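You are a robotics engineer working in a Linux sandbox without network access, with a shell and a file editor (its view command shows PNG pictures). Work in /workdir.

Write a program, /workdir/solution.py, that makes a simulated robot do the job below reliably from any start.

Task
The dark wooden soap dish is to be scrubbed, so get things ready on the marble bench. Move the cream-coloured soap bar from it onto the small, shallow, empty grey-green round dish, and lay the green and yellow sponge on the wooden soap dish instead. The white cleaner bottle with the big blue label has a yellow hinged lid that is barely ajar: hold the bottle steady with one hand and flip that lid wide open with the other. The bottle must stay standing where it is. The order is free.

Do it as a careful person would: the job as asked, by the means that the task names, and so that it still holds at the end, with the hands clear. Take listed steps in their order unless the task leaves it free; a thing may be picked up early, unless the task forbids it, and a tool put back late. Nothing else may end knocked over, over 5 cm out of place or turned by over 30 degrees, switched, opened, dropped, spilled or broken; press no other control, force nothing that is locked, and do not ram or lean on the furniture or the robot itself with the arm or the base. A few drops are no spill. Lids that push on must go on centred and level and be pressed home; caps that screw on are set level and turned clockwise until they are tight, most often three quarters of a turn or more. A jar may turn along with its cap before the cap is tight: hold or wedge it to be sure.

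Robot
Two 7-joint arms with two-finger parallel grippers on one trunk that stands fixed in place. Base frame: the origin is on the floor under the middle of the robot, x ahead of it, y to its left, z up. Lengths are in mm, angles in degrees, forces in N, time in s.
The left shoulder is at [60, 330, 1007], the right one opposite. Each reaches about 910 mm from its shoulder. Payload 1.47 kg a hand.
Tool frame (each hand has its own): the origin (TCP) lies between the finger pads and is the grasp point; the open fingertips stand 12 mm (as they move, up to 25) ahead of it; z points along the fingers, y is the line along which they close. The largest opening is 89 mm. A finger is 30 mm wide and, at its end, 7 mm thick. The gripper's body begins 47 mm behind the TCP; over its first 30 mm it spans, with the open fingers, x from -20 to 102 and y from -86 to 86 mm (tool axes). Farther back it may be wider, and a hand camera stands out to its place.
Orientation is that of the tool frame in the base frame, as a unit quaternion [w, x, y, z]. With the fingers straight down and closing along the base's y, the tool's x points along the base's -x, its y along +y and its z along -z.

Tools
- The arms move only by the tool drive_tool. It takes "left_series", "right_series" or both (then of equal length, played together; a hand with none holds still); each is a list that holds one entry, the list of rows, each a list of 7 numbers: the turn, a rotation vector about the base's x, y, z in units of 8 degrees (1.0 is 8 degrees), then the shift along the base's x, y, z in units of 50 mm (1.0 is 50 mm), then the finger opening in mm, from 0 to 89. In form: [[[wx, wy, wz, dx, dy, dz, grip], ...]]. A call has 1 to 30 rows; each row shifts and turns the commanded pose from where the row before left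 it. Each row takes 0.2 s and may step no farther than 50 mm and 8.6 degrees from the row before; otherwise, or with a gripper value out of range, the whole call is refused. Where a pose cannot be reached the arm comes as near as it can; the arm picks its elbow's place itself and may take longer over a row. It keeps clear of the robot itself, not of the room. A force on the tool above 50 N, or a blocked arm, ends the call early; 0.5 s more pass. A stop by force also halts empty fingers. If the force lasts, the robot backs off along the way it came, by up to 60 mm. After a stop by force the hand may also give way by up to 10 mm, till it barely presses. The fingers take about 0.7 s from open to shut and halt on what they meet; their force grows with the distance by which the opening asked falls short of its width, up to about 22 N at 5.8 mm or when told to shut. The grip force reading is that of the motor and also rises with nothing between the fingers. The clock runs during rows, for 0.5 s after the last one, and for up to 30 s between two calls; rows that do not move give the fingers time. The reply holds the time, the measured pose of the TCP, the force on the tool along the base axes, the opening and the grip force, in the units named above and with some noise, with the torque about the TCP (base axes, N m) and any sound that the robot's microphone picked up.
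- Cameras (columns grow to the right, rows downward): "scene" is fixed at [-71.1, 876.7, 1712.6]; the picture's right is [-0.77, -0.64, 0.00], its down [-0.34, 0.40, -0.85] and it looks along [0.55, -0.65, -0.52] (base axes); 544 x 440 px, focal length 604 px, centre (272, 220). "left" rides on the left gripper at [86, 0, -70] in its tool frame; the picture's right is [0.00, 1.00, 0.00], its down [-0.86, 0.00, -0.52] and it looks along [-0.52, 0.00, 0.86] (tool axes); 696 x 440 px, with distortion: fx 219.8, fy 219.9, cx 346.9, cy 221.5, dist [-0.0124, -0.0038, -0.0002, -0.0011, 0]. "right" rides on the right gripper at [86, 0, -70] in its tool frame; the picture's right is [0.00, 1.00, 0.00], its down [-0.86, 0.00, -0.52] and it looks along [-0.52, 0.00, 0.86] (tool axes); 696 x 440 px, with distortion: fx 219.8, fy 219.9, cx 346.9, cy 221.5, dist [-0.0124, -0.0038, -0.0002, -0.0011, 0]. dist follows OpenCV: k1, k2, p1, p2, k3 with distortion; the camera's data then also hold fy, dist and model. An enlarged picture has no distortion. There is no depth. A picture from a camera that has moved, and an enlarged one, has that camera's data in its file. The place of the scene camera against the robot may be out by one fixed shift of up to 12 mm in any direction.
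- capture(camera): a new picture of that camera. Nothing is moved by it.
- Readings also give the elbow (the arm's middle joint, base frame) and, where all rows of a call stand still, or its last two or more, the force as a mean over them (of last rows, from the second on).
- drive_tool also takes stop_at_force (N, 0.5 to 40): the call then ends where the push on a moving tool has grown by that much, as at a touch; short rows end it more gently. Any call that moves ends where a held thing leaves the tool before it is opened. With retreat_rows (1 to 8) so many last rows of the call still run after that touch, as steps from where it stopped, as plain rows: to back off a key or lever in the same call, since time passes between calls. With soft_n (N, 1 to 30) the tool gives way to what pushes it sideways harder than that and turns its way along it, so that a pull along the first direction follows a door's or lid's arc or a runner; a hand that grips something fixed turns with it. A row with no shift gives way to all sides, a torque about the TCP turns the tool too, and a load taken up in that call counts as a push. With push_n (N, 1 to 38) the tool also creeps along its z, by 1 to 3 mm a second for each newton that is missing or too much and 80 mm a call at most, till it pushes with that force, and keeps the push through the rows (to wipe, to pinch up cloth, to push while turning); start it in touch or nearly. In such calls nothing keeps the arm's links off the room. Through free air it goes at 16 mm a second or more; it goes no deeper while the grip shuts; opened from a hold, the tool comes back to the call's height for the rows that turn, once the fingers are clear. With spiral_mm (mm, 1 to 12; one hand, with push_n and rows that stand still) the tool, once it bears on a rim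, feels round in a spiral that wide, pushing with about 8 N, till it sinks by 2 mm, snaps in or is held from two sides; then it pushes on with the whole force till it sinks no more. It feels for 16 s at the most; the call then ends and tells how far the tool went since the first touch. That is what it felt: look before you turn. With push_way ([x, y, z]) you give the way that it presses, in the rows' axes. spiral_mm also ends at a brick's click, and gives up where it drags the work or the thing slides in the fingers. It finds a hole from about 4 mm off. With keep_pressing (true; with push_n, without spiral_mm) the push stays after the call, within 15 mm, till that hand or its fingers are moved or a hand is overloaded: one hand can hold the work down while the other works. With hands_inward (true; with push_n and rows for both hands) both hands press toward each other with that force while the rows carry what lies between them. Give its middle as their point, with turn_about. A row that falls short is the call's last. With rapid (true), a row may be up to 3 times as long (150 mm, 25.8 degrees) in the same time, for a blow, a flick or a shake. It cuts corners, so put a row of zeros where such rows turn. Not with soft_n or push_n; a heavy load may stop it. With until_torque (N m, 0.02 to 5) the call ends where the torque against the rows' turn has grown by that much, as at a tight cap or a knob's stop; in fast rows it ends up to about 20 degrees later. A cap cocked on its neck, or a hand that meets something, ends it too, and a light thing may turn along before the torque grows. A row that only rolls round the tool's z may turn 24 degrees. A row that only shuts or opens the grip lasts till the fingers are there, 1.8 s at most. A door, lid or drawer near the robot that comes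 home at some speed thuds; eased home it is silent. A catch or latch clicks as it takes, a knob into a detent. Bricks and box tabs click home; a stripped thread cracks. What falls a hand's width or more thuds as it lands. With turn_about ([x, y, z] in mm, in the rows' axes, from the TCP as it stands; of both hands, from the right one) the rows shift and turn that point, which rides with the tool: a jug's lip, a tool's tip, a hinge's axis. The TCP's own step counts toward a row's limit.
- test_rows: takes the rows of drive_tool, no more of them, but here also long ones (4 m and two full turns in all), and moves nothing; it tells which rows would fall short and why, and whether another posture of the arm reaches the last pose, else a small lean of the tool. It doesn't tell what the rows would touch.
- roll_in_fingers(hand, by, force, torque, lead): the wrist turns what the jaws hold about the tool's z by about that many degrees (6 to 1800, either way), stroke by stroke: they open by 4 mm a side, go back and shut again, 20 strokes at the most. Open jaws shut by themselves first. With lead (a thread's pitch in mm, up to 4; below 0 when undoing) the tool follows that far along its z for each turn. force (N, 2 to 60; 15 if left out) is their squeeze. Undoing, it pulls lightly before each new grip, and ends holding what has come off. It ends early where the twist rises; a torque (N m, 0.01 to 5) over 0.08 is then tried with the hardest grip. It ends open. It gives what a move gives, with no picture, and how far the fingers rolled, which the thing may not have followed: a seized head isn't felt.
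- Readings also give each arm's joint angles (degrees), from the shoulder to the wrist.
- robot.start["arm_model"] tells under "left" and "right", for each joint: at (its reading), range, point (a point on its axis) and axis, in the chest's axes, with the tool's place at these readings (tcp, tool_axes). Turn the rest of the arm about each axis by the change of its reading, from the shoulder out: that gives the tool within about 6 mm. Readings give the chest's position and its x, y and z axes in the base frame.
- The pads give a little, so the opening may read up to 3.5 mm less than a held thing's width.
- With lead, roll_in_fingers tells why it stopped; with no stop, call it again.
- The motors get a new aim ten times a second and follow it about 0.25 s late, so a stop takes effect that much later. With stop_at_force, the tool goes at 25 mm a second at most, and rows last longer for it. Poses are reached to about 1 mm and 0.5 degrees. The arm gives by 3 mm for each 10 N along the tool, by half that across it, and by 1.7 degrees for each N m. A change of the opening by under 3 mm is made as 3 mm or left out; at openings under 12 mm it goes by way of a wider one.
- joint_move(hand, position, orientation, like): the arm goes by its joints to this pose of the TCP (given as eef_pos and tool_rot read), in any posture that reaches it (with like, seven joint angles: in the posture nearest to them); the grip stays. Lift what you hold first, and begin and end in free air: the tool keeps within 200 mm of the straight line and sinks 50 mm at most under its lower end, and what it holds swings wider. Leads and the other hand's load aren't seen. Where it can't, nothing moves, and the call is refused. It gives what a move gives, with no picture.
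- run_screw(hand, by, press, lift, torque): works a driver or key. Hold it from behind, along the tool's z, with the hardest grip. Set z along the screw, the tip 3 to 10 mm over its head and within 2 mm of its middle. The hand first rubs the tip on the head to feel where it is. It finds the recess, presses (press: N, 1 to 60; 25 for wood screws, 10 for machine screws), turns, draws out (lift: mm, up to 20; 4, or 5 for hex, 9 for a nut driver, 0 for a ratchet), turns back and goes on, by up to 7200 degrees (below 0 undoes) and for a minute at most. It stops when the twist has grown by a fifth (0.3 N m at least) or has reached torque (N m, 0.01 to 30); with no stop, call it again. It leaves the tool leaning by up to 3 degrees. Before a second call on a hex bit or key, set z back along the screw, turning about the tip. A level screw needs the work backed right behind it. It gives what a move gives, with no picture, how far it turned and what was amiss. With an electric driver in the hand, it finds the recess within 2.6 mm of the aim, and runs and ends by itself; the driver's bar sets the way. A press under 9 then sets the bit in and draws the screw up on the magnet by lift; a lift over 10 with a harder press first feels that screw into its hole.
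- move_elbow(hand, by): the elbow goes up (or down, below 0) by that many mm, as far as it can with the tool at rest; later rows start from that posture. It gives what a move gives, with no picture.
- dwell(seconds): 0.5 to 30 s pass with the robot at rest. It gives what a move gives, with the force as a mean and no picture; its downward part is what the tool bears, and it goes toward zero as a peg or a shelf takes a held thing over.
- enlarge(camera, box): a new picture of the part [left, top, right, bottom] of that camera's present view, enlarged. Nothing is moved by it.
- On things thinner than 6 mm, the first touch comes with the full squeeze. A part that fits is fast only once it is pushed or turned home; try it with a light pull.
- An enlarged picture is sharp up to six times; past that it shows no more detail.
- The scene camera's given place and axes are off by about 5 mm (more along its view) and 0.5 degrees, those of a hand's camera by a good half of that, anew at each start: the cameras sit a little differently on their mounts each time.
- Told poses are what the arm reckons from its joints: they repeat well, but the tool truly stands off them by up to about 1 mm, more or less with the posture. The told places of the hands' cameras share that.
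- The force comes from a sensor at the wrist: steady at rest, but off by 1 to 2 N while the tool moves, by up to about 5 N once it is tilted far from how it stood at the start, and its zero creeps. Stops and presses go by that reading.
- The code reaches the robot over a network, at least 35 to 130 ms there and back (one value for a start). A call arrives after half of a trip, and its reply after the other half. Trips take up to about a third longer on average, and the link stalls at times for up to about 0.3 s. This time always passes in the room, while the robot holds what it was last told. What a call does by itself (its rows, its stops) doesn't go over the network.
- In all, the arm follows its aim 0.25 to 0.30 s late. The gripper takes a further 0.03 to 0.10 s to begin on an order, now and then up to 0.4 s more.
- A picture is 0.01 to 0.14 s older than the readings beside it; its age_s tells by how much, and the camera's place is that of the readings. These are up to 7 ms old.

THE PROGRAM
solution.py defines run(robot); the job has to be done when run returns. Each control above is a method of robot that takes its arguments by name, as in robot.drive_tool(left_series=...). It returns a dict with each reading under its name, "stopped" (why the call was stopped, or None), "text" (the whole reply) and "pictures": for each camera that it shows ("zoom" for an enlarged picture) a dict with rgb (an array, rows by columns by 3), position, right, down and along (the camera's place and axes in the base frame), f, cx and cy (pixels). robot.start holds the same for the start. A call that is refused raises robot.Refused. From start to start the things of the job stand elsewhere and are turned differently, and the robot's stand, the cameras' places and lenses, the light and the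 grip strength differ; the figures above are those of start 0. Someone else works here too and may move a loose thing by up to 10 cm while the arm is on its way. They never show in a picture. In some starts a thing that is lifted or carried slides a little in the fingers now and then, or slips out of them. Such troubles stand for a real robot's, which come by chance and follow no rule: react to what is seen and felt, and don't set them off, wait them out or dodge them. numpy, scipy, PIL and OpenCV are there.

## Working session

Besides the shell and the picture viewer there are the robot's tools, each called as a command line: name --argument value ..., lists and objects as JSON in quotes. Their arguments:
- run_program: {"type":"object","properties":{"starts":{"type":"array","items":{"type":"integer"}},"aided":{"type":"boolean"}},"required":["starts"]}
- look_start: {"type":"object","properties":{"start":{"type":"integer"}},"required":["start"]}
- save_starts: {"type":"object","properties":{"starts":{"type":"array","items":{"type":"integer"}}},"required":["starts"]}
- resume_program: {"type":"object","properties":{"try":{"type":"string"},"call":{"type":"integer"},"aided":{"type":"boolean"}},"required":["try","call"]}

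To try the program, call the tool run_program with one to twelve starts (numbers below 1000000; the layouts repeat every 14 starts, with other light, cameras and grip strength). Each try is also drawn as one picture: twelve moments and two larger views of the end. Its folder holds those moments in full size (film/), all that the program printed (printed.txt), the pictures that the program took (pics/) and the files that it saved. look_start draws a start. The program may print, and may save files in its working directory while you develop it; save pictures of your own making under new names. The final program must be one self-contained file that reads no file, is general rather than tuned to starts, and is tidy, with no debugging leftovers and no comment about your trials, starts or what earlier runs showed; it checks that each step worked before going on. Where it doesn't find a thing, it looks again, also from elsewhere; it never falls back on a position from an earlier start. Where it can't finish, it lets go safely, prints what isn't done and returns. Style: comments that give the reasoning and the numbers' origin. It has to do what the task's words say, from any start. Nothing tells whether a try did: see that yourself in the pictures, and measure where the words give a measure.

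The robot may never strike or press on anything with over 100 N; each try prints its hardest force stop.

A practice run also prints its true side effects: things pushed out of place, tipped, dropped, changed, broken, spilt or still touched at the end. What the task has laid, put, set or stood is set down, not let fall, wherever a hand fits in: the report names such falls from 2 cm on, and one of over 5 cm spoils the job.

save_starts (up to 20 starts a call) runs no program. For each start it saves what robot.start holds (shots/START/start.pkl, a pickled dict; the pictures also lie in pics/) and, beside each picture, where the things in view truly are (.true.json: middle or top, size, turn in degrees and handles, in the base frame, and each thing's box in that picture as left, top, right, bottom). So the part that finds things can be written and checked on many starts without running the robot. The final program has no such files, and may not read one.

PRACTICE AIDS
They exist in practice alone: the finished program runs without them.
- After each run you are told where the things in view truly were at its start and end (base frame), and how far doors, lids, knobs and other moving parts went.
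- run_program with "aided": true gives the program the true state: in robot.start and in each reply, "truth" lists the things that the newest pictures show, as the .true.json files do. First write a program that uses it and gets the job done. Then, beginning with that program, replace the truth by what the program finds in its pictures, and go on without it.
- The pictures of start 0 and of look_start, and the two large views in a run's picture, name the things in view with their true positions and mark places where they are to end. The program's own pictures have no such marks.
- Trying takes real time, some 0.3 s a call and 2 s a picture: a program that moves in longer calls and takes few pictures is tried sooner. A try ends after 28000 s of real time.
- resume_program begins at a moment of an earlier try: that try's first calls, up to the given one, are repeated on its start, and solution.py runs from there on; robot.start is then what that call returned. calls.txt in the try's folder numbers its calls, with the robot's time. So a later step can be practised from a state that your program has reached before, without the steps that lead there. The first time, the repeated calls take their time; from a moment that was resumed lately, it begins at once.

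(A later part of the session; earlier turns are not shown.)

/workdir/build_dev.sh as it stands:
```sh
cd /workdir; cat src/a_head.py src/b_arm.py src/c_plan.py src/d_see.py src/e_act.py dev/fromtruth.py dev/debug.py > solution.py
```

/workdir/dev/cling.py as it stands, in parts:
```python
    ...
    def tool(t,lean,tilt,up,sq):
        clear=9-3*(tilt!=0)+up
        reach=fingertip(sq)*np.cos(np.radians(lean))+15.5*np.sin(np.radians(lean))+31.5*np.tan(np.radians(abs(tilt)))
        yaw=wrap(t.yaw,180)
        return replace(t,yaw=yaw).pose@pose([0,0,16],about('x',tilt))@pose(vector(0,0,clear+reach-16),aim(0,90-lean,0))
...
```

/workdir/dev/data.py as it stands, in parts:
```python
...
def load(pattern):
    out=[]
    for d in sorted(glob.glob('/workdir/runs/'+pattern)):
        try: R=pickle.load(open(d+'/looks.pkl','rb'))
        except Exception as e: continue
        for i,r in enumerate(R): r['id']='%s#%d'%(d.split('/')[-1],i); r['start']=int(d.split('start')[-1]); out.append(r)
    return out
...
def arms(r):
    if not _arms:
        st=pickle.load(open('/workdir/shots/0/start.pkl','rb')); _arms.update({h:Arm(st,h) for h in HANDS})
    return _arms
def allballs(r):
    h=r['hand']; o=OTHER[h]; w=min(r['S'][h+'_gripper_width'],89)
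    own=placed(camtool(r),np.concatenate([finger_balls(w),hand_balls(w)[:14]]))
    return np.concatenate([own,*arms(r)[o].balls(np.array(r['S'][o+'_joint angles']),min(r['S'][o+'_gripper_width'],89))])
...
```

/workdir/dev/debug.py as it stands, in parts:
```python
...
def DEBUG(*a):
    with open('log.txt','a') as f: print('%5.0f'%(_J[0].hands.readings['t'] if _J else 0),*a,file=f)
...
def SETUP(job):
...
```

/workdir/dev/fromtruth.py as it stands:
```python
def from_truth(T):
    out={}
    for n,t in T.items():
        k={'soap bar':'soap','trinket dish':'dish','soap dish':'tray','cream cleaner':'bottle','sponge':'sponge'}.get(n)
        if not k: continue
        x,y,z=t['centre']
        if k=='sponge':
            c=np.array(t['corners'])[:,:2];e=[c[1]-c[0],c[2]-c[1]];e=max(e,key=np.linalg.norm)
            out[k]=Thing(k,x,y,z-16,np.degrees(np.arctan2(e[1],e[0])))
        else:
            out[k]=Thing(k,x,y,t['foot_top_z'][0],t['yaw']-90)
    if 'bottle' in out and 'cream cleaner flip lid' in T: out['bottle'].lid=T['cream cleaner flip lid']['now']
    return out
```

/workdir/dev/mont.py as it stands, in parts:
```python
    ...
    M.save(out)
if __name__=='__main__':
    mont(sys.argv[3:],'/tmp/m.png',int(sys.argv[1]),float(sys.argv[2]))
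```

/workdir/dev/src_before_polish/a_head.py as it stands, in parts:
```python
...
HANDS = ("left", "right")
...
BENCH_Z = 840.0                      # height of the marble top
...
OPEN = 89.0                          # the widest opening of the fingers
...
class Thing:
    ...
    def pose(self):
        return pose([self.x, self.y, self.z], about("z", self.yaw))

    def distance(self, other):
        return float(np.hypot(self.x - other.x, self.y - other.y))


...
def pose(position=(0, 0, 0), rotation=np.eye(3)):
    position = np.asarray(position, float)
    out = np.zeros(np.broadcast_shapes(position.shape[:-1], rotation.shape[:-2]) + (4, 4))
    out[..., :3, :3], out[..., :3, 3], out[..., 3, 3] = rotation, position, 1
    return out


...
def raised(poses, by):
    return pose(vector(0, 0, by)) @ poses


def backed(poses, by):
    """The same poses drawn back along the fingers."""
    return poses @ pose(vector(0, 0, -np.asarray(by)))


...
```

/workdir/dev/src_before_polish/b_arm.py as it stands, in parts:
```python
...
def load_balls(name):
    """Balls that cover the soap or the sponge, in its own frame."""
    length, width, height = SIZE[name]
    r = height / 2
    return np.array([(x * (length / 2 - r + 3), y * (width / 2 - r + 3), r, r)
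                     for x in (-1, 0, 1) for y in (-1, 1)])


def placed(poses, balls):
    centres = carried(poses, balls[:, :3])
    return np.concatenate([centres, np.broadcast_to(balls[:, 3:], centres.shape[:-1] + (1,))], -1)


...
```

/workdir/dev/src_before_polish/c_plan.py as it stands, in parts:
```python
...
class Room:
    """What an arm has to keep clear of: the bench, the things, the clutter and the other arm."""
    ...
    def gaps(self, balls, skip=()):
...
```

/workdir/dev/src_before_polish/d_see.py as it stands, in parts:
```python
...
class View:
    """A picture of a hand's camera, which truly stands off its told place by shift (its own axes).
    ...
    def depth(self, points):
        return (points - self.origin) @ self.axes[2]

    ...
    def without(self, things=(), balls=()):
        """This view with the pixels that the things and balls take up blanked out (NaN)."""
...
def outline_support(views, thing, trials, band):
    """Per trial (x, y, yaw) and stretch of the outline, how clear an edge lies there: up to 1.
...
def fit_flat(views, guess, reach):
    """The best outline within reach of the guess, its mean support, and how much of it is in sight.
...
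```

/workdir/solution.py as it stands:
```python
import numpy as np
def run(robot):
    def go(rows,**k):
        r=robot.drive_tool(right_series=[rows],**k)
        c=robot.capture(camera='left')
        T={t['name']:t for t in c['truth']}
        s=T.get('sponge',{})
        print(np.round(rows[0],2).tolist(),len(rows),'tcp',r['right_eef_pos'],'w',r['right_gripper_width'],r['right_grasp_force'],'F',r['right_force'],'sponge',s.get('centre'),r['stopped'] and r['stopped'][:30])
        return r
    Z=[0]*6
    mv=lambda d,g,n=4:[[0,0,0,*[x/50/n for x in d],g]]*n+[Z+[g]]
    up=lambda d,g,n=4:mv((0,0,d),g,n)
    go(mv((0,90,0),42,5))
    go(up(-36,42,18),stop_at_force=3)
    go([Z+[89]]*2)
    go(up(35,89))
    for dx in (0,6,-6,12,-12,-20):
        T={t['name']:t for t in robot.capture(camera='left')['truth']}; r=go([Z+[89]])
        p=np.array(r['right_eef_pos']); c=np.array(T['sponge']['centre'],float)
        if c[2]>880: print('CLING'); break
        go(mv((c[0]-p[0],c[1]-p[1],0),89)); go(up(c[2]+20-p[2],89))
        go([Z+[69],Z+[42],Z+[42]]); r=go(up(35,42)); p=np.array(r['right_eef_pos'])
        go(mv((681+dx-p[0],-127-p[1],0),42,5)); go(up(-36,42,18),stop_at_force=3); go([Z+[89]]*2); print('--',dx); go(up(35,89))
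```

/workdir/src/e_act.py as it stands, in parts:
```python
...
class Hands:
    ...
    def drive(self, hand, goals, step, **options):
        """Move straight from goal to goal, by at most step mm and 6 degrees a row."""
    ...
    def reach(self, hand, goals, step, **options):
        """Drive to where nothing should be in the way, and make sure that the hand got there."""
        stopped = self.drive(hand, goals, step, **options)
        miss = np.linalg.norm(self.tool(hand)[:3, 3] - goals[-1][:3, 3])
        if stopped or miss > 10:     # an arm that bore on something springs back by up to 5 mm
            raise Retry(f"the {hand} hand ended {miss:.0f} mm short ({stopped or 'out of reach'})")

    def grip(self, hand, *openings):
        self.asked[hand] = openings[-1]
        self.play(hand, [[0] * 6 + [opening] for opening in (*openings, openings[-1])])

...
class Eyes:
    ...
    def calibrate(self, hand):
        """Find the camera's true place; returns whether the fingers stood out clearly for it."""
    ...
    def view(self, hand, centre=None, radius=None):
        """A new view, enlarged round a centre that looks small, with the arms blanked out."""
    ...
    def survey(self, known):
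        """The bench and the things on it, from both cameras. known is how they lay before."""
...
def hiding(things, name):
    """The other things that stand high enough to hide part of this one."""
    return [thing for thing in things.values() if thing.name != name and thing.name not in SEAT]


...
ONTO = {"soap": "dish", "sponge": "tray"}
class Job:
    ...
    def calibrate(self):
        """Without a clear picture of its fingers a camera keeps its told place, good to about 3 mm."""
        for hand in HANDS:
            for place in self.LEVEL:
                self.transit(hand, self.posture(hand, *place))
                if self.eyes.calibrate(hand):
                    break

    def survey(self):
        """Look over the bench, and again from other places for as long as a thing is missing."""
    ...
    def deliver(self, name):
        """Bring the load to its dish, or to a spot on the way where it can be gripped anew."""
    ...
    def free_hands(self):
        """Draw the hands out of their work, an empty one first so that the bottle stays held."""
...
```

```bash
cd /workdir && grep -A1 "^--" runs/029_start72/printed.txt | cut -c1-160; head -5 runs/029_start72/printed.txt | cut -c1-160; grep -c CLING runs/029_start72/printed.txt
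```

```text
-- 0
[0.0, 0.0, 0.0, 0.0, 0.0, 0.18, 89.0] 5 tcp [680.5, -126.7, 926.3] w 88.9 0.0 F [-0.2, 0.5, 0.2] sponge [686.0, -126.0, 863.0] None
--
-- 6
[0.0, 0.0, 0.0, 0.0, 0.0, 0.18, 89.0] 5 tcp [687.1, -126.7, 921.4] w 88.9 0.0 F [0.2, 0.4, -0.1] sponge [687.0, -127.0, 862.0] None
--
-- -6
[0.0, 0.0, 0.0, 0.0, 0.0, 0.18, 89.0] 5 tcp [674.8, -126.0, 923.2] w 88.9 0.0 F [-0.1, 0.3, 0.5] sponge [675.0, -126.0, 865.0] None
--
-- 12
[0.0, 0.0, 0.0, 0.0, 0.0, 0.18, 89.0] 5 tcp [693.1, -126.7, 923.5] w 88.9 0.1 F [0.4, 0.3, 0.4] sponge [690.0, -126.0, 861.0] None
--
-- -12
[0.0, 0.0, 0.0, 0.0, 0.0, 0.18, 89.0] 5 tcp [669.3, -126.5, 925.0] w 88.9 0.0 F [0.1, 0.2, 0.5] sponge [671.0, -128.0, 866.0] None
--
-- -20
[0.0, 0.0, 0.0, 0.0, 0.0, 0.18, 89.0] 5 tcp [661.4, -127.2, 927.3] w 88.5 0.1 F [-0.1, 0.4, 0.2] sponge [655.0, -126.0, 866.0] None
[0.0, 0.0, 0.0, 0.0, 0.36, 0.0, 42.0] 6 tcp [681.2, -36.4, 905.8] w 43.8 5.7 F [-0.2, 0.3, 0.0] sponge [681.0, -36.0, 879.0] None
[0.0, 0.0, 0.0, 0.0, 0.0, -0.04, 42.0] 19 tcp [682.2, -36.6, 882.0] w 44.1 6.4 F [-0.1, 0.1, 2.6] sponge [682.0, -36.0, 857.0] stopped in row 15 (right hand)
[0, 0, 0, 0, 0, 0, 89] 2 tcp [681.6, -36.7, 881.1] w 88.9 0.1 F [-0.3, 0.2, 0.2] sponge [681.0, -36.0, 856.0] None
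[0.0, 0.0, 0.0, 0.0, 0.0, 0.18, 89.0] 5 tcp [681.3, -36.9, 916.3] w 88.9 0.1 F [0.1, 0.7, 0.1] sponge [681.0, -36.0, 856.0] None
[0, 0, 0, 0, 0, 0, 89] 1 tcp [681.4, -37.0, 916.1] w 88.9 0.1 F [-0.1, 0.5, 0.2] sponge [681.0, -36.0, 856.0] None
0
```

```bash
cd /workdir && cat > dev/offsets.py <<'EOF'

def run(robot):
    job=Job(robot); SETUP(job); hands=job.hands; job.calibrate()
    rng=np.random.default_rng(int(abs(job.eyes.shift['right']*1000).sum()))
    DATA=[]; cur={}
    Job.check_dish=lambda self,dish: grab('carry',HANDS)
    def grab(tag,cams):
        name=cur['name']; d=cur['belief']; n=len(RECORD)
        for h in cams: job.eyes.view(h,d.pose[:3,3],100)
        DATA.append(dict(tag=tag,name=name,belief=vars(d).copy(),hand=cur.get('hand'),recs=RECORD[n:]))
    def set_down(self,hand,goal,grasp):
        cur['hand']=hand
        lowest=raised(hands.tool(hand),BENCH_Z+grasp[2,3]-3-hands.tool(hand)[2,3])
        hands.drive(hand,[lowest],2,stop_at_force=3); hands.grip(hand,OPEN); self.things[goal.name]=goal
        at=hands.tool(hand)
        for back in (40,80):
            hands.reach(hand,[backed(at,back)],15)
            if goal.distance(cur['belief'])<1: grab('back%d'%back,HANDS)
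    Job.set_down=set_down
    job.survey()
    for name in ('soap','sponge'):
        for r in (0,None,None,None) if name=='soap' else (0,None,None,None):
          try:
            T=from_truth(_T); d=T[ONTO[name]]
            for _ in range(300):
                rr=rng.uniform(15,38 if name=='soap' else 50) if r is None else 2; a=rng.uniform(0,2*np.pi)
                f=replace(d,x=d.x+rr*np.cos(a),y=d.y+rr*np.sin(a))
                gap=min(g for _,g in Room(T,job.bench).gaps(placed(f.pose,load_balls(name)),(d.name,'bench',name)))
                if gap>15 and f.x>job.bench.front+50: break
            job.things.update(T); job.things[d.name]=f; cur.update(name=name,belief=f)
            job.deliver(name); job.survey(); grab('lookout',HANDS)
          except Retry as e:
            DEBUG('RETRY',e); job.free_hands(); job.survey()
    pickle.dump(DATA,open('offsets.pkl','wb'))
EOF
sh build_dev.sh && cat dev/offsets.py >> solution.py
```

```text
(no output)
```

run_program --starts '[84,85,86,88,89,90,91,97]' --aided true

```text
start 84: the program ran to its end; ended at 367 s after 294 calls; force stops 0; side effects: none; picture: runs/030_start84/film.png
truly, at the start (base frame, mm): soap bar middle [630.0, -200.0, 862.0], turned 0.0 degrees; trinket dish middle [760.0, -220.0, 850.0], turned 0.0 degrees; sponge middle [652.0, 312.0, 856.0]; soap dish middle [630.0, -200.0, 845.0], turned 0.0 degrees; cream cleaner middle [665.0, 6.0, 943.0], turned -136.0 degrees; cream cleaner flip lid middle [667.0, 4.0, 1057.0], turned to 20.0 degrees (shut 0.0, open 150.0)
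truly, at the end (base frame, mm): soap bar middle [788.0, -243.0, 877.0], turned -71.0 degrees; trinket dish middle [760.0, -220.0, 850.0], turned 0.0 degrees; sponge middle [637.0, -169.0, 866.0]; soap dish middle [630.0, -200.0, 845.0], turned 0.0 degrees; cream cleaner middle [665.0, 6.0, 943.0], turned -136.0 degrees; cream cleaner flip lid middle [667.0, 4.0, 1057.0], turned to 20.0 degrees (shut 0.0, open 150.0)
truly, parts that move: cream cleaner flip lid turns from 0 (shut) to 150 (open) degrees: 20 at the start, 20 to 20 on the way, 20 at the end; dial turns from 0 (shut) to 355 (open) degrees: 0 at the start, 0 to 0 on the way, 0 at the end; brush button slides from 0 (shut) to 2 (open) mm: -0 at the start, -0 to -0 on the way, -0 at the end; top middle drawer slides from 0 (shut) to 380 (open) mm: 0 at the start, 0 to 0 on the way, 0 at the end; top right drawer slides from 0 (shut) to 380 (open) mm: 0 at the start, 0 to 0 on the way, 0 at the end; lighter trigger slides from 0 (shut) to 5 (open) mm: -0 at the start, -0 to -0 on the way, -0 at the end; top left drawer slides from 0 (shut) to 380 (open) mm: 0 at the start, 0 to 0 on the way, 0 at the end

start 85: the program ran to its end; ended at 364 s after 285 calls; force stops 0; side effects: none; picture: runs/030_start85/film.png
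truly, at the start (base frame, mm): soap bar middle [680.0, -200.0, 862.0], turned 0.0 degrees; trinket dish middle [817.0, -279.0, 850.0], turned -10.0 degrees; sponge middle [671.0, 310.0, 856.0]; soap dish middle [680.0, -200.0, 845.0], turned 0.0 degrees; cream cleaner middle [702.0, 47.0, 943.0], turned -85.0 degrees; cream cleaner flip lid middle [704.0, 47.0, 1057.0], turned to 20.0 degrees (shut 0.0, open 150.0)
truly, at the end (base frame, mm): soap bar middle [813.0, -317.0, 877.0], turned -95.0 degrees; trinket dish middle [817.0, -279.0, 850.0], turned -10.0 degrees; sponge middle [670.0, -247.0, 866.0]; soap dish middle [680.0, -200.0, 845.0], turned 0.0 degrees; cream cleaner middle [702.0, 47.0, 943.0], turned -85.0 degrees; cream cleaner flip lid middle [704.0, 47.0, 1057.0], turned to 20.0 degrees (shut 0.0, open 150.0)
truly, parts that move: cream cleaner flip lid turns from 0 (shut) to 150 (open) degrees: 20 at the start, 20 to 20 on the way, 20 at the end; dial turns from 0 (shut) to 355 (open) degrees: 0 at the start, 0 to 0 on the way, 0 at the end; brush button slides from 0 (shut) to 2 (open) mm: -0 at the start, -0 to -0 on the way, -0 at the end; top middle drawer slides from 0 (shut) to 380 (open) mm: 0 at the start, 0 to 0 on the way, 0 at the end; top right drawer slides from 0 (shut) to 380 (open) mm: 0 at the start, 0 to 0 on the way, 0 at the end; steamer switch slides from 0 (shut) to 12 (open) mm: 0 at the start, 0 to 0 on the way, 0 at the end; lighter trigger slides from 0 (shut) to 5 (open) mm: -0 at the start, -0 to -0 on the way, -0 at the end; top left drawer slides from 0 (shut) to 380 (open) mm: 0 at the start, 0 to 0 on the way, 0 at the end

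start 86: the program ran to its end; ended at 370 s after 301 calls; force stops 0; side effects: none; picture: runs/030_start86/film.png
truly, at the start (base frame, mm): soap bar middle [630.0, -150.0, 862.0], turned 0.0 degrees; trinket dish middle [790.0, -220.0, 850.0], turned 61.0 degrees; sponge middle [564.0, 215.0, 856.0]; soap dish middle [630.0, -150.0, 845.0], turned 0.0 degrees; cream cleaner middle [759.0, 141.0, 943.0], turned -74.0 degrees; cream cleaner flip lid middle [761.0, 142.0, 1057.0], turned to 20.0 degrees (shut 0.0, open 150.0)
truly, at the end (base frame, mm): soap bar middle [754.0, -204.0, 877.0], turned -70.0 degrees; trinket dish middle [790.0, -220.0, 850.0], turned 61.0 degrees; sponge middle [632.0, -192.0, 865.0]; soap dish middle [630.0, -151.0, 845.0], turned 0.0 degrees; cream cleaner middle [759.0, 141.0, 943.0], turned -74.0 degrees; cream cleaner flip lid middle [761.0, 142.0, 1057.0], turned to 20.0 degrees (shut 0.0, open 150.0)
truly, parts that move: cream cleaner flip lid turns from 0 (shut) to 150 (open) degrees: 20 at the start, 20 to 20 on the way, 20 at the end; dial turns from 0 (shut) to 355 (open) degrees: 0 at the start, 0 to 0 on the way, 0 at the end; brush button slides from 0 (shut) to 2 (open) mm: -0 at the start, -0 to -0 on the way, -0 at the end; top middle drawer slides from 0 (shut) to 380 (open) mm: 0 at the start, 0 to 0 on the way, 0 at the end; top right drawer slides from 0 (shut) to 380 (open) mm: 0 at the start, 0 to 0 on the way, 0 at the end; steamer switch slides from 0 (shut) to 12 (open) mm: 0 at the start, 0 to 0 on the way, 0 at the end; top left drawer slides from 0 (shut) to 380 (open) mm: 0 at the start, 0 to 0 on the way, 0 at the end; lighter trigger slides from 0 (shut) to 5 (open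) mm: -0 at the start, -0 to -0 on the way, -0 at the end

start 88: the program ran to its end; ended at 376 s after 298 calls; force stops 0; side effects: none; picture: runs/030_start88/film.png
truly, at the start (base frame, mm): soap bar middle [630.0, -200.0, 862.0], turned 0.0 degrees; trinket dish middle [760.0, -220.0, 850.0], turned 0.0 degrees; sponge middle [799.0, 246.0, 856.0]; soap dish middle [630.0, -200.0, 845.0], turned 0.0 degrees; cream cleaner middle [568.0, 111.0, 943.0], turned -9.0 degrees; cream cleaner flip lid middle [568.0, 113.0, 1057.0], turned to 20.0 degrees (shut 0.0, open 150.0)
truly, at the end (base frame, mm): soap bar middle [728.0, -210.0, 877.0], turned -39.0 degrees; trinket dish middle [760.0, -220.0, 850.0], turned 0.0 degrees; sponge middle [583.0, -201.0, 865.0]; soap dish middle [630.0, -200.0, 845.0], turned 0.0 degrees; cream cleaner middle [568.0, 111.0, 943.0], turned -9.0 degrees; cream cleaner flip lid middle [568.0, 113.0, 1057.0], turned to 20.0 degrees (shut 0.0, open 150.0)
truly, parts that move: cream cleaner flip lid turns from 0 (shut) to 150 (open) degrees: 20 at the start, 20 to 20 on the way, 20 at the end; dial turns from 0 (shut) to 355 (open) degrees: 0 at the start, 0 to 0 on the way, 0 at the end; brush button slides from 0 (shut) to 2 (open) mm: -0 at the start, -0 to -0 on the way, -0 at the end; top middle drawer slides from 0 (shut) to 380 (open) mm: 0 at the start, 0 to 0 on the way, 0 at the end; top right drawer slides from 0 (shut) to 380 (open) mm: 0 at the start, 0 to 0 on the way, 0 at the end; lighter trigger slides from 0 (shut) to 5 (open) mm: -0 at the start, -0 to -0 on the way, -0 at the end; top left drawer slides from 0 (shut) to 380 (open) mm: 0 at the start, 0 to 0 on the way, 0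 at the end; second middle drawer slides from 0 (shut) to 380 (open) mm: 0 at the start, 0 to 0 on the way, 0 at the end

start 89: the program ran to its end; ended at 362 s after 305 calls; force stops 0; side effects: none; picture: runs/030_start89/film.png
truly, at the start (base frame, mm): soap bar middle [630.0, -200.0, 862.0], turned 0.0 degrees; trinket dish middle [819.0, -274.0, 850.0], turned 119.0 degrees; sponge middle [598.0, 82.0, 856.0]; soap dish middle [630.0, -200.0, 845.0], turned 0.0 degrees; cream cleaner middle [695.0, -80.0, 943.0], turned 71.0 degrees; cream cleaner flip lid middle [693.0, -79.0, 1057.0], turned to 20.0 degrees (shut 0.0, open 150.0)
truly, at the end (base frame, mm): soap bar middle [844.0, -279.0, 877.0], turned -62.0 degrees; trinket dish middle [819.0, -274.0, 850.0], turned 119.0 degrees; sponge middle [602.0, -162.0, 866.0]; soap dish middle [630.0, -200.0, 845.0], turned 0.0 degrees; cream cleaner middle [695.0, -80.0, 943.0], turned 71.0 degrees; cream cleaner flip lid middle [693.0, -79.0, 1057.0], turned to 20.0 degrees (shut 0.0, open 150.0)
truly, parts that move: cream cleaner flip lid turns from 0 (shut) to 150 (open) degrees: 20 at the start, 20 to 20 on the way, 20 at the end; dial turns from 0 (shut) to 355 (open) degrees: 0 at the start, 0 to 0 on the way, 0 at the end; brush button slides from 0 (shut) to 2 (open) mm: -0 at the start, -0 to -0 on the way, -0 at the end; top right drawer slides from 0 (shut) to 380 (open) mm: 0 at the start, 0 to 0 on the way, 0 at the end; top middle drawer slides from 0 (shut) to 380 (open) mm: 0 at the start, 0 to 0 on the way, 0 at the end; steamer switch slides from 0 (shut) to 12 (open) mm: 0 at the start, 0 to 0 on the way, 0 at the end; top left drawer slides from 0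 (shut) to 380 (open) mm: 0 at the start, 0 to 0 on the way, 0 at the end; lighter trigger slides from 0 (shut) to 5 (open) mm: -0 at the start, -0 to -0 on the way, -0 at the end

start 90: the program ran to its end; ended at 344 s after 296 calls; force stops 0; side effects: none; picture: runs/030_start90/film.png
truly, at the start (base frame, mm): soap bar middle [630.0, 0.0, 862.0], turned 0.0 degrees; trinket dish middle [779.0, -80.0, 850.0], turned 175.0 degrees; sponge middle [600.0, 246.0, 856.0]; soap dish middle [630.0, 0.0, 845.0], turned 0.0 degrees; cream cleaner middle [680.0, 149.0, 943.0], turned -83.0 degrees; cream cleaner flip lid middle [682.0, 149.0, 1057.0], turned to 20.0 degrees (shut 0.0, open 150.0)
truly, at the end (base frame, mm): soap bar middle [760.0, -70.0, 877.0], turned -64.0 degrees; trinket dish middle [779.0, -80.0, 850.0], turned 175.0 degrees; sponge middle [602.0, 36.0, 866.0]; soap dish middle [630.0, 0.0, 845.0], turned 0.0 degrees; cream cleaner middle [680.0, 149.0, 943.0], turned -83.0 degrees; cream cleaner flip lid middle [682.0, 149.0, 1057.0], turned to 20.0 degrees (shut 0.0, open 150.0)
truly, parts that move: cream cleaner flip lid turns from 0 (shut) to 150 (open) degrees: 20 at the start, 20 to 20 on the way, 20 at the end; dial turns from 0 (shut) to 355 (open) degrees: 0 at the start, 0 to 0 on the way, -0 at the end; top right drawer slides from 0 (shut) to 380 (open) mm: 0 at the start, 0 to 0 on the way, 0 at the end; top middle drawer slides from 0 (shut) to 380 (open) mm: 0 at the start, 0 to 0 on the way, 0 at the end; second middle drawer slides from 0 (shut) to 380 (open) mm: 0 at the start, 0 to 0 on the way, 0 at the end; steamer switch slides from 0 (shut) to 12 (open) mm: 0 at the start, 0 to 0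 on the way, 0 at the end; brush button slides from 0 (shut) to 2 (open) mm: -0 at the start, -0 to -0 on the way, -0 at the end

start 91: the program ran to its end; ended at 376 s after 269 calls; force stops 0; side effects: none; picture: runs/030_start91/film.png
truly, at the start (base frame, mm): soap bar middle [630.0, -200.0, 862.0], turned 0.0 degrees; trinket dish middle [761.0, -261.0, 850.0], turned 84.0 degrees; sponge middle [584.0, 247.0, 856.0]; soap dish middle [630.0, -200.0, 845.0], turned 0.0 degrees; cream cleaner middle [771.0, 13.0, 943.0], turned -64.0 degrees; cream cleaner flip lid middle [773.0, 14.0, 1057.0], turned to 20.0 degrees (shut 0.0, open 150.0)
truly, at the end (base frame, mm): soap bar middle [739.0, -282.0, 877.0], turned -75.0 degrees; trinket dish middle [762.0, -261.0, 850.0], turned 84.0 degrees; sponge middle [634.0, -182.0, 864.0]; soap dish middle [631.0, -200.0, 845.0], turned 0.0 degrees; cream cleaner middle [771.0, 13.0, 943.0], turned -64.0 degrees; cream cleaner flip lid middle [773.0, 14.0, 1057.0], turned to 20.0 degrees (shut 0.0, open 150.0)
truly, parts that move: cream cleaner flip lid turns from 0 (shut) to 150 (open) degrees: 20 at the start, 20 to 20 on the way, 20 at the end; dial turns from 0 (shut) to 355 (open) degrees: 0 at the start, 0 to 0 on the way, 0 at the end; brush button slides from 0 (shut) to 2 (open) mm: -0 at the start, -0 to -0 on the way, -0 at the end; top middle drawer slides from 0 (shut) to 380 (open) mm: 0 at the start, 0 to 0 on the way, 0 at the end; top right drawer slides from 0 (shut) to 380 (open) mm: 0 at the start, 0 to 0 on the way, 0 at the end; top left drawer slides from 0 (shut) to 380 (open) mm: 0 at the start, 0 to 0 on the way, 0 at the end; lighter trigger slides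 from 0 (shut) to 5 (open) mm: -0 at the start, -0 to -0 on the way, -0 at the end

start 97: the program ran to its end; ended at 377 s after 301 calls; force stops 0; side effects: none; picture: runs/030_start97/film.png
truly, at the start (base frame, mm): soap bar middle [630.0, -200.0, 862.0], turned 0.0 degrees; trinket dish middle [789.0, -261.0, 850.0], turned 160.0 degrees; sponge middle [727.0, 89.0, 856.0]; soap dish middle [630.0, -200.0, 845.0], turned 0.0 degrees; cream cleaner middle [571.0, 54.0, 943.0], turned 169.0 degrees; cream cleaner flip lid middle [571.0, 52.0, 1057.0], turned to 20.0 degrees (shut 0.0, open 150.0)
truly, at the end (base frame, mm): soap bar middle [762.0, -282.0, 877.0], turned -106.0 degrees; trinket dish middle [789.0, -261.0, 850.0], turned 160.0 degrees; sponge middle [636.0, -225.0, 866.0]; soap dish middle [630.0, -201.0, 845.0], turned 0.0 degrees; cream cleaner middle [571.0, 54.0, 943.0], turned 169.0 degrees; cream cleaner flip lid middle [571.0, 52.0, 1057.0], turned to 20.0 degrees (shut 0.0, open 150.0)
truly, parts that move: cream cleaner flip lid turns from 0 (shut) to 150 (open) degrees: 20 at the start, 20 to 20 on the way, 20 at the end; lighter trigger slides from 0 (shut) to 5 (open) mm: -0 at the start, -0 to -0 on the way, -0 at the end; dial turns from 0 (shut) to 355 (open) degrees: 0 at the start, 0 to 0 on the way, 0 at the end; brush button slides from 0 (shut) to 2 (open) mm: -0 at the start, -0 to -0 on the way, -0 at the end; top middle drawer slides from 0 (shut) to 380 (open) mm: 0 at the start, 0 to 0 on the way, 0 at the end; top right drawer slides from 0 (shut) to 380 (open) mm: 0 at the start, 0 to 0 on the way, 0 at the end; steamer switch slides from 0 (shut) to 12 (open) mm: 0 at the start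, 0 to 0 on the way, 0 at the end
```

```bash
cd /workdir && cat dev/offline.py dev/data.py | head -50; grep -h RETRY runs/030_*/log.txt | cut -c1-150; python - <<'EOF'
import pickle,glob,cv2,numpy as np
ims=[]
for f in sorted(glob.glob('/workdir/runs/030_*/offsets.pkl'))[1:3]:
    D=pickle.load(open(f,'rb'))
    for d in D:
        if d['tag']=='lookout':
            for r in d['recs']:
                ims.append(cv2.resize(r['pic']['rgb'],(200,200)))
while len(ims)%8: ims.append(ims[0]*0)
cv2.imwrite('/tmp/m.png',np.vstack([np.hstack(ims[k:k+8]) for k in range(0,len(ims),8)])[...,::-1])
EOF
```

```text
import sys,pickle,time
sys.path.insert(0,'/workdir')
exec(''.join(open('/workdir/src/'+f).read() for f in ('a_head.py','b_arm.py','c_plan.py')))
from tru import truth
np.set_printoptions(precision=1,suppress=True,linewidth=200)
exec(open('/workdir/dev/fromtruth.py').read())
def desc(P):
    z=P[:3,2]; return 'az %.0f pitch %.0f cam %s'%(np.degrees(np.arctan2(z[1],z[0])),np.degrees(np.arcsin(-z[2])),P[:3,0].round(1))
import glob,pickle
def load(pattern):
    out=[]
    for d in sorted(glob.glob('/workdir/runs/'+pattern)):
        try: R=pickle.load(open(d+'/looks.pkl','rb'))
        except Exception as e: continue
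        for i,r in enumerate(R): r['id']='%s#%d'%(d.split('/')[-1],i); r['start']=int(d.split('start')[-1]); out.append(r)
    return out
def toolpose(r,hand):
    w,x,y,z=r['S'][hand+'_tool_rot']; return pose(r['S'][hand+'_eef_pos'],Rotation.from_quat([x,y,z,w]).as_matrix())
_mounts={}
def camtool(r):
    """the tool pose that goes with the picture"""
    p=r['pic']; C=pose(p['position'],np.array([p['right'],p['down'],p['along']]).T)
    if not _mounts:
        st=pickle.load(open('/workdir/shots/0/start.pkl','rb')); q=st['pictures']['left']
        _mounts[0]=pose([86,0,-70],np.array([[0,1,0],[-.856,0,-.517],[-.517,0,.856]]).T)
    return C@np.linalg.inv(_mounts[0])
_arms={}
def arms(r):
    if not _arms:
        st=pickle.load(open('/workdir/shots/0/start.pkl','rb')); _arms.update({h:Arm(st,h) for h in HANDS})
    return _arms
def allballs(r):
    h=r['hand']; o=OTHER[h]; w=min(r['S'][h+'_gripper_width'],89)
    own=placed(camtool(r),np.concatenate([finger_balls(w),hand_balls(w)[:14]]))
    return np.concatenate([own,*arms(r)[o].balls(np.array(r['S'][o+'_joint angles']),min(r['S'][o+'_gripper_width'],89))])
def draw(v,im,t,col,zs=None):
    p,_=outline(t.name)
    for z in zs or LOOKS[t.name].shows:
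        uv=v.project(carried(t.pose,p+[0,0,z]))
        cv2.polylines(im,[np.round(uv*16).astype(np.int32)],True,col,1,cv2.LINE_AA,4)
def shown(v,hid=None):
    im=(255*((np.exp(v.tints@np.linalg.inv(np.array([[1/3,1/3,1/3],[-1,1,0],[0,1,-1]]).T))-8).clip(0,255)/255)**.7).astype('uint8')
    if hid is not None: im[hid]=im[hid]*[.7,.7,1]+[0,0,0]
    return im
   44 RETRY the right hand ended 1 mm short (stopped in row 5 (right hand): the held thing left the tool; the commanded pose is now the measured one)
   96 RETRY the soap has been moved
```

View /tmp/m.png

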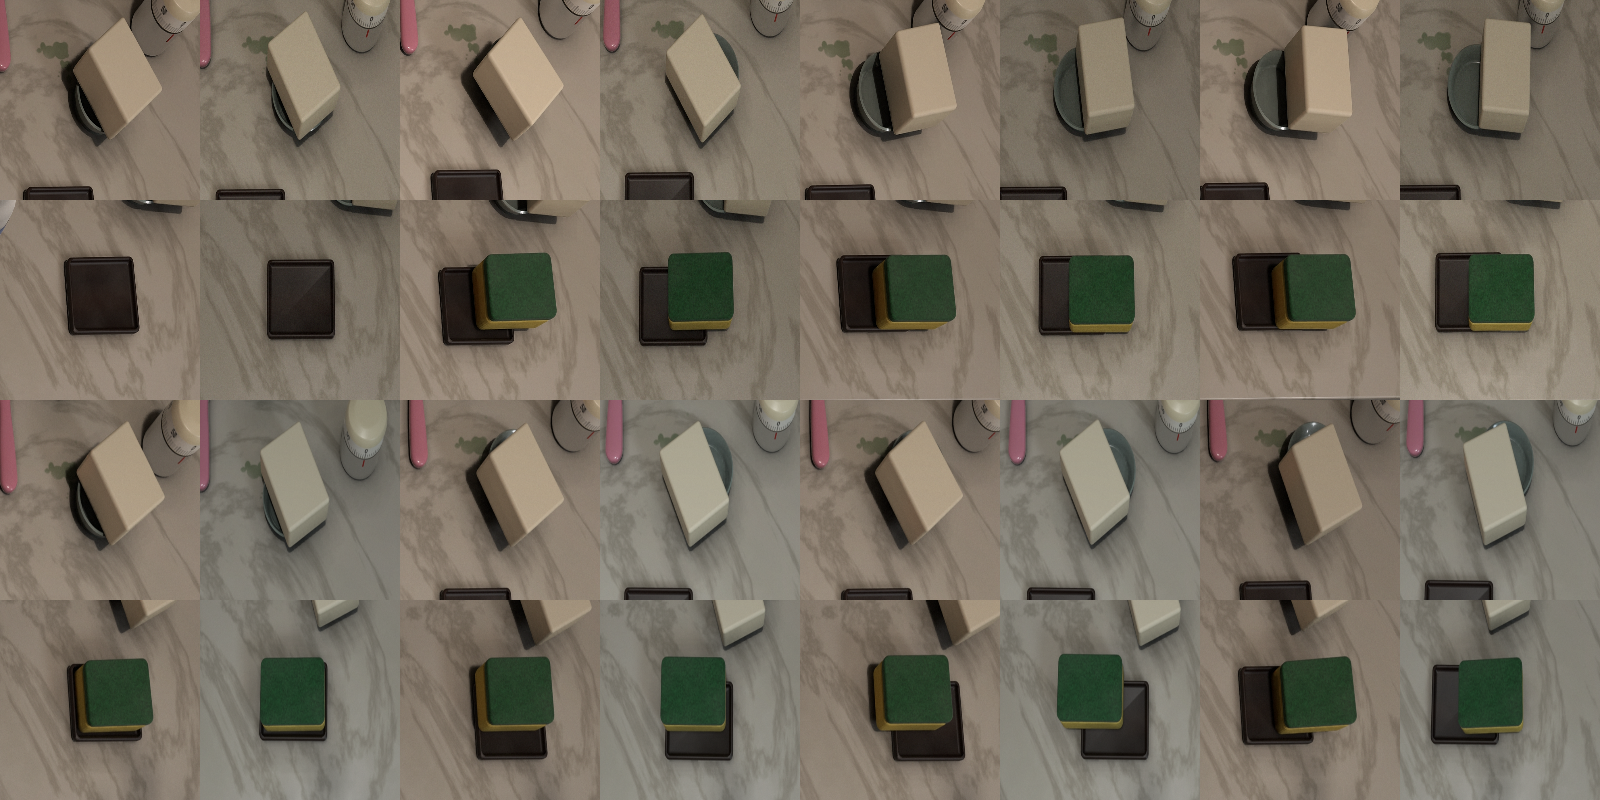

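```bash
cd /workdir && cat > /tmp/o1.py <<'EOF'
exec(open('/workdir/dev/offline.py').read())
DEBUG=lambda *a:None
exec(open('/workdir/src/d_see.py').read()); exec(open('/workdir/src/e_act.py').read().replace('SETUP','print')); exec(open('/workdir/dev/data.py').read())
def mkview(r,centre):
    v=View(r['pic'],r['shift']); S=r['S']
    balls=np.concatenate([np.concatenate(arms(r)[h].balls(np.array(S[h+'_joint angles']),min(S[h+'_gripper_width'],89))) for h in HANDS])
    balls=allballs(r)
    d=v.depth(balls[:,:3]); return v.without(balls=balls[(d>balls[:,3]+10)&(d<v.depth(centre))])
def samples(tags):
  for f in sorted(glob.glob('/workdir/runs/030_*/offsets.pkl')):
    for k,d in enumerate(pickle.load(open(f,'rb'))):
        if d['tag'] not in tags: continue
        r=d['recs'][-1]; T=from_truth(r['T']); b=Thing(**d['belief']); things={n:Thing(**t) for n,t in r['things'].items()}
        if T[d['name']].distance(b)>15 and d['tag']!='carry': continue
        yield f.split('/')[-2][-2:]+'#%d'%k,d,T,b,things,[mkview(r,b.pose[:3,3]).without(hiding(things,b.name)) for r in d['recs']]
def evidence(views,t):
    s=outline_support(views,t,np.array([[t.x,t.y,t.yaw]]),1.5)[0]
    return np.nansum(s-0.4)/len(s)*len(views)
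if __name__=='__main__':
  for id,d,T,b,things,views in samples(sys.argv[1].split(',')):
    u=T[b.name]; f0,s0,g0=fit_flat(views,b,0); f1,s1,g1=fit_flat(views,b,48)
    print(id,d['tag'],b.name,'off %2.0f'%u.distance(b),'| place s%.2f g%.2f e%.2f | wide err %2.0f mv %2.0f s%.2f g%.2f e%.2f | true e%.2f'%(s0,g0,evidence(views,f0),f1.distance(u),f1.distance(b),s1,g1,evidence(views,f1),evidence(views,fit_flat(views,u,0)[0])))
EOF
(python /tmp/o1.py lookout > /tmp/o_l.txt &  python /tmp/o1.py back80 > /tmp/o_b.txt; wait); sort -k3,3 -k5,5n /tmp/o_l.txt
```

```text
84#4 lookout dish off  2 | place s0.72 g0.42 e0.13 | wide err  6 mv  8 s0.70 g0.42 e0.12 | true e0.13
85#4 lookout dish off  2 | place s0.64 g0.58 e0.14 | wide err  6 mv  6 s0.64 g0.58 e0.14 | true e0.13
86#4 lookout dish off  2 | place s0.65 g0.58 e0.15 | wide err  7 mv  8 s0.72 g0.58 e0.18 | true e0.18
88#4 lookout dish off  2 | place s0.80 g0.50 e0.20 | wide err  3 mv  2 s0.80 g0.50 e0.20 | true e0.18
89#4 lookout dish off  2 | place s0.79 g0.12 e0.05 | wide err  9 mv  9 s0.76 g0.17 e0.06 | true e0.05
90#4 lookout dish off  2 | place s0.77 g0.29 e0.11 | wide err  6 mv  5 s0.74 g0.33 e0.11 | true e0.11
97#4 lookout dish off  2 | place s0.62 g0.46 e0.10 | wide err  8 mv  9 s0.71 g0.42 e0.13 | true e0.06
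90#9 lookout dish off 18 | place s0.23 g0.29 e-0.05 | wide err  3 mv 22 s0.79 g0.75 e0.29 | true e0.28
89#9 lookout dish off 19 | place s0.44 g0.21 e0.01 | wide err  5 mv 21 s0.86 g0.29 e0.13 | true e0.13
97#14 lookout dish off 19 | place s0.38 g0.29 e-0.00 | wide err  2 mv 20 s0.66 g0.71 e0.19 | true e0.19
90#19 lookout dish off 23 | place s0.50 g0.33 e0.03 | wide err  4 mv 19 s0.92 g0.29 e0.15 | true e0.15
85#9 lookout dish off 25 | place s0.44 g0.46 e0.02 | wide err 18 mv  8 s0.44 g0.46 e0.02 | true e0.01
88#9 lookout dish off 26 | place s0.49 g0.50 e0.04 | wide err  3 mv 29 s0.81 g0.96 e0.39 | true e0.39
89#14 lookout dish off 26 | place s0.00 g0.00 e0.00 | wide err  5 mv 23 s0.86 g0.50 e0.23 | true e0.22
89#19 lookout dish off 26 | place s0.35 g0.17 e-0.01 | wide err  2 mv 25 s0.80 g0.54 e0.22 | true e0.22
85#14 lookout dish off 27 | place s0.35 g0.71 e-0.04 | wide err  4 mv 31 s0.62 g0.96 e0.21 | true e0.22
84#9 lookout dish off 28 | place s0.33 g0.54 e-0.04 | wide err  2 mv 27 s0.78 g0.79 e0.30 | true e0.29
91#4 lookout dish off 30 | place s0.59 g0.33 e0.06 | wide err  2 mv 31 s0.74 g0.96 e0.33 | true e0.34
91#9 lookout dish off 31 | place s0.52 g0.38 e0.04 | wide err  2 mv 33 s0.71 g0.83 e0.26 | true e0.28
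97#9 lookout dish off 31 | place s0.40 g0.42 e-0.00 | wide err  3 mv 33 s0.79 g1.00 e0.39 | true e0.39
86#14 lookout dish off 32 | place s0.46 g0.17 e0.01 | wide err  3 mv 31 s0.96 g0.21 e0.12 | true e0.12
86#9 lookout dish off 32 | place s0.52 g0.17 e0.02 | wide err  4 mv 32 s0.96 g0.25 e0.14 | true e0.14
88#14 lookout dish off 32 | place s0.40 g0.50 e0.00 | wide err  2 mv 35 s0.82 g1.08 e0.45 | true e0.43
88#19 lookout dish off 34 | place s0.49 g0.21 e0.02 | wide err  2 mv 36 s0.82 g0.46 e0.19 | true e0.17
84#19 lookout dish off 35 | place s0.24 g0.38 e-0.06 | wide err  2 mv 33 s0.85 g1.00 e0.45 | true e0.45
97#19 lookout dish off 35 | place s0.38 g0.50 e-0.01 | wide err  3 mv 35 s0.74 g0.83 e0.29 | true e0.26
84#14 lookout dish off 37 | place s0.27 g0.42 e-0.06 | wide err  3 mv 37 s0.80 g0.92 e0.36 | true e0.37
85#19 lookout dish off 38 | place s0.31 g0.46 e-0.04 | wide err  4 mv 41 s0.60 g1.12 e0.23 | true e0.22
86#19 lookout dish off 38 | place s0.34 g0.25 e-0.01 | wide err  4 mv 38 s0.91 g0.46 e0.23 | true e0.23
90#14 lookout dish off 38 | place s0.47 g0.08 e0.01 | wide err  4 mv 42 s0.74 g1.04 e0.36 | true e0.36
86#24 lookout tray off  2 | place s0.71 g0.75 e0.23 | wide err  7 mv  6 s0.69 g0.75 e0.22 | true e0.23
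89#24 lookout tray off  2 | place s0.97 g0.75 e0.43 | wide err  3 mv  3 s0.97 g0.75 e0.43 | true e0.42
90#24 lookout tray off  2 | place s0.92 g0.75 e0.39 | wide err  3 mv  4 s0.92 g0.75 e0.39 | true e0.38
91#14 lookout tray off  2 | place s0.94 g0.75 e0.41 | wide err  5 mv  4 s0.94 g0.75 e0.41 | true e0.40
97#24 lookout tray off  2 | place s0.93 g0.46 e0.24 | wide err  3 mv  4 s0.93 g0.46 e0.24 | true e0.25
97#29 lookout tray off 17 | place s0.74 g0.58 e0.20 | wide err  4 mv 14 s0.93 g0.79 e0.42 | true e0.41
91#19 lookout tray off 20 | place s0.58 g0.75 e0.14 | wide err  3 mv 23 s0.85 g1.00 e0.45 | true e0.45
91#29 lookout tray off 20 | place s0.86 g0.75 e0.35 | wide err  2 mv 21 s0.88 g0.83 e0.40 | true e0.41
86#29 lookout tray off 22 | place s0.38 g0.79 e-0.02 | wide err  5 mv 19 s0.91 g0.92 e0.47 | true e0.46
97#39 lookout tray off 24 | place s0.78 g0.54 e0.21 | wide err  3 mv 27 s0.93 g1.08 e0.57 | true e0.56
88#30 lookout tray off 28 | place s0.71 g0.71 e0.22 | wide err  3 mv 31 s0.93 g1.08 e0.57 | true e0.59
90#29 lookout tray off 31 | place s0.03 g0.21 e-0.08 | wide err  3 mv 28 s0.96 g0.83 e0.47 | true e0.49
84#25 lookout tray off 33 | place s0.20 g0.58 e-0.12 | wide err  1 mv 32 s0.82 g1.17 e0.49 | true e0.49
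84#35 lookout tray off 33 | place s0.72 g0.75 e0.24 | wide err  1 mv 32 s0.93 g0.83 e0.44 | true e0.44
88#25 lookout tray off 35 | place s0.10 g0.33 e-0.10 | wide err  3 mv 37 s0.92 g1.17 e0.60 | true e0.60
85#25 lookout tray off 41 | place s0.71 g0.54 e0.17 | wide err  4 mv 39 s0.80 g1.08 e0.44 | true e0.43
86#34 lookout tray off 41 | place s0.15 g0.38 e-0.09 | wide err  4 mv 37 s0.81 g1.12 e0.46 | true e0.45
88#35 lookout tray off 41 | place s0.97 g0.08 e0.05 | wide err  4 mv 44 s0.79 g1.17 e0.46 | true e0.58
89#34 lookout tray off 41 | place s0.58 g0.38 e0.07 | wide err  3 mv 42 s0.96 g1.04 e0.58 | true e0.58
86#39 lookout tray off 42 | place s0.56 g0.75 e0.12 | wide err  6 mv 48 s0.86 g1.12 e0.52 | true e0.51
91#24 lookout tray off 42 | place s0.95 g0.21 e0.11 | wide err  2 mv 43 s0.84 g1.25 e0.55 | true e0.53
85#30 lookout tray off 43 | place s0.24 g0.29 e-0.05 | wide err  1 mv 42 s0.78 g0.88 e0.34 | true e0.22
97#34 lookout tray off 44 | place s0.90 g0.08 e0.04 | wide err  3 mv 43 s0.94 g1.21 e0.65 | true e0.61
90#34 lookout tray off 46 | place s0.16 g0.25 e-0.06 | wide err  4 mv 42 s0.95 g1.12 e0.62 | true e0.62
89#29 lookout tray off 47 | place s0.56 g0.46 e0.07 | wide err  4 mv 48 s0.96 g1.04 e0.58 | true e0.57
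85#35 lookout tray off 48 | place s0.52 g0.42 e0.05 | wide err  5 mv 48 s0.76 g0.92 e0.33 | true e0.30
89#39 lookout tray off 48 | place s0.49 g0.58 e0.05 | wide err  4 mv 48 s0.95 g1.12 e0.62 | true e0.63
90#39 lookout tray off 48 | place s0.04 g0.25 e-0.09 | wide err  3 mv 45 s0.92 g1.17 e0.61 | true e0.61
84#30 lookout tray off 49 | place s0.62 g0.50 e0.11 | wide err  1 mv 49 s0.83 g1.17 e0.51 | true e0.50
```

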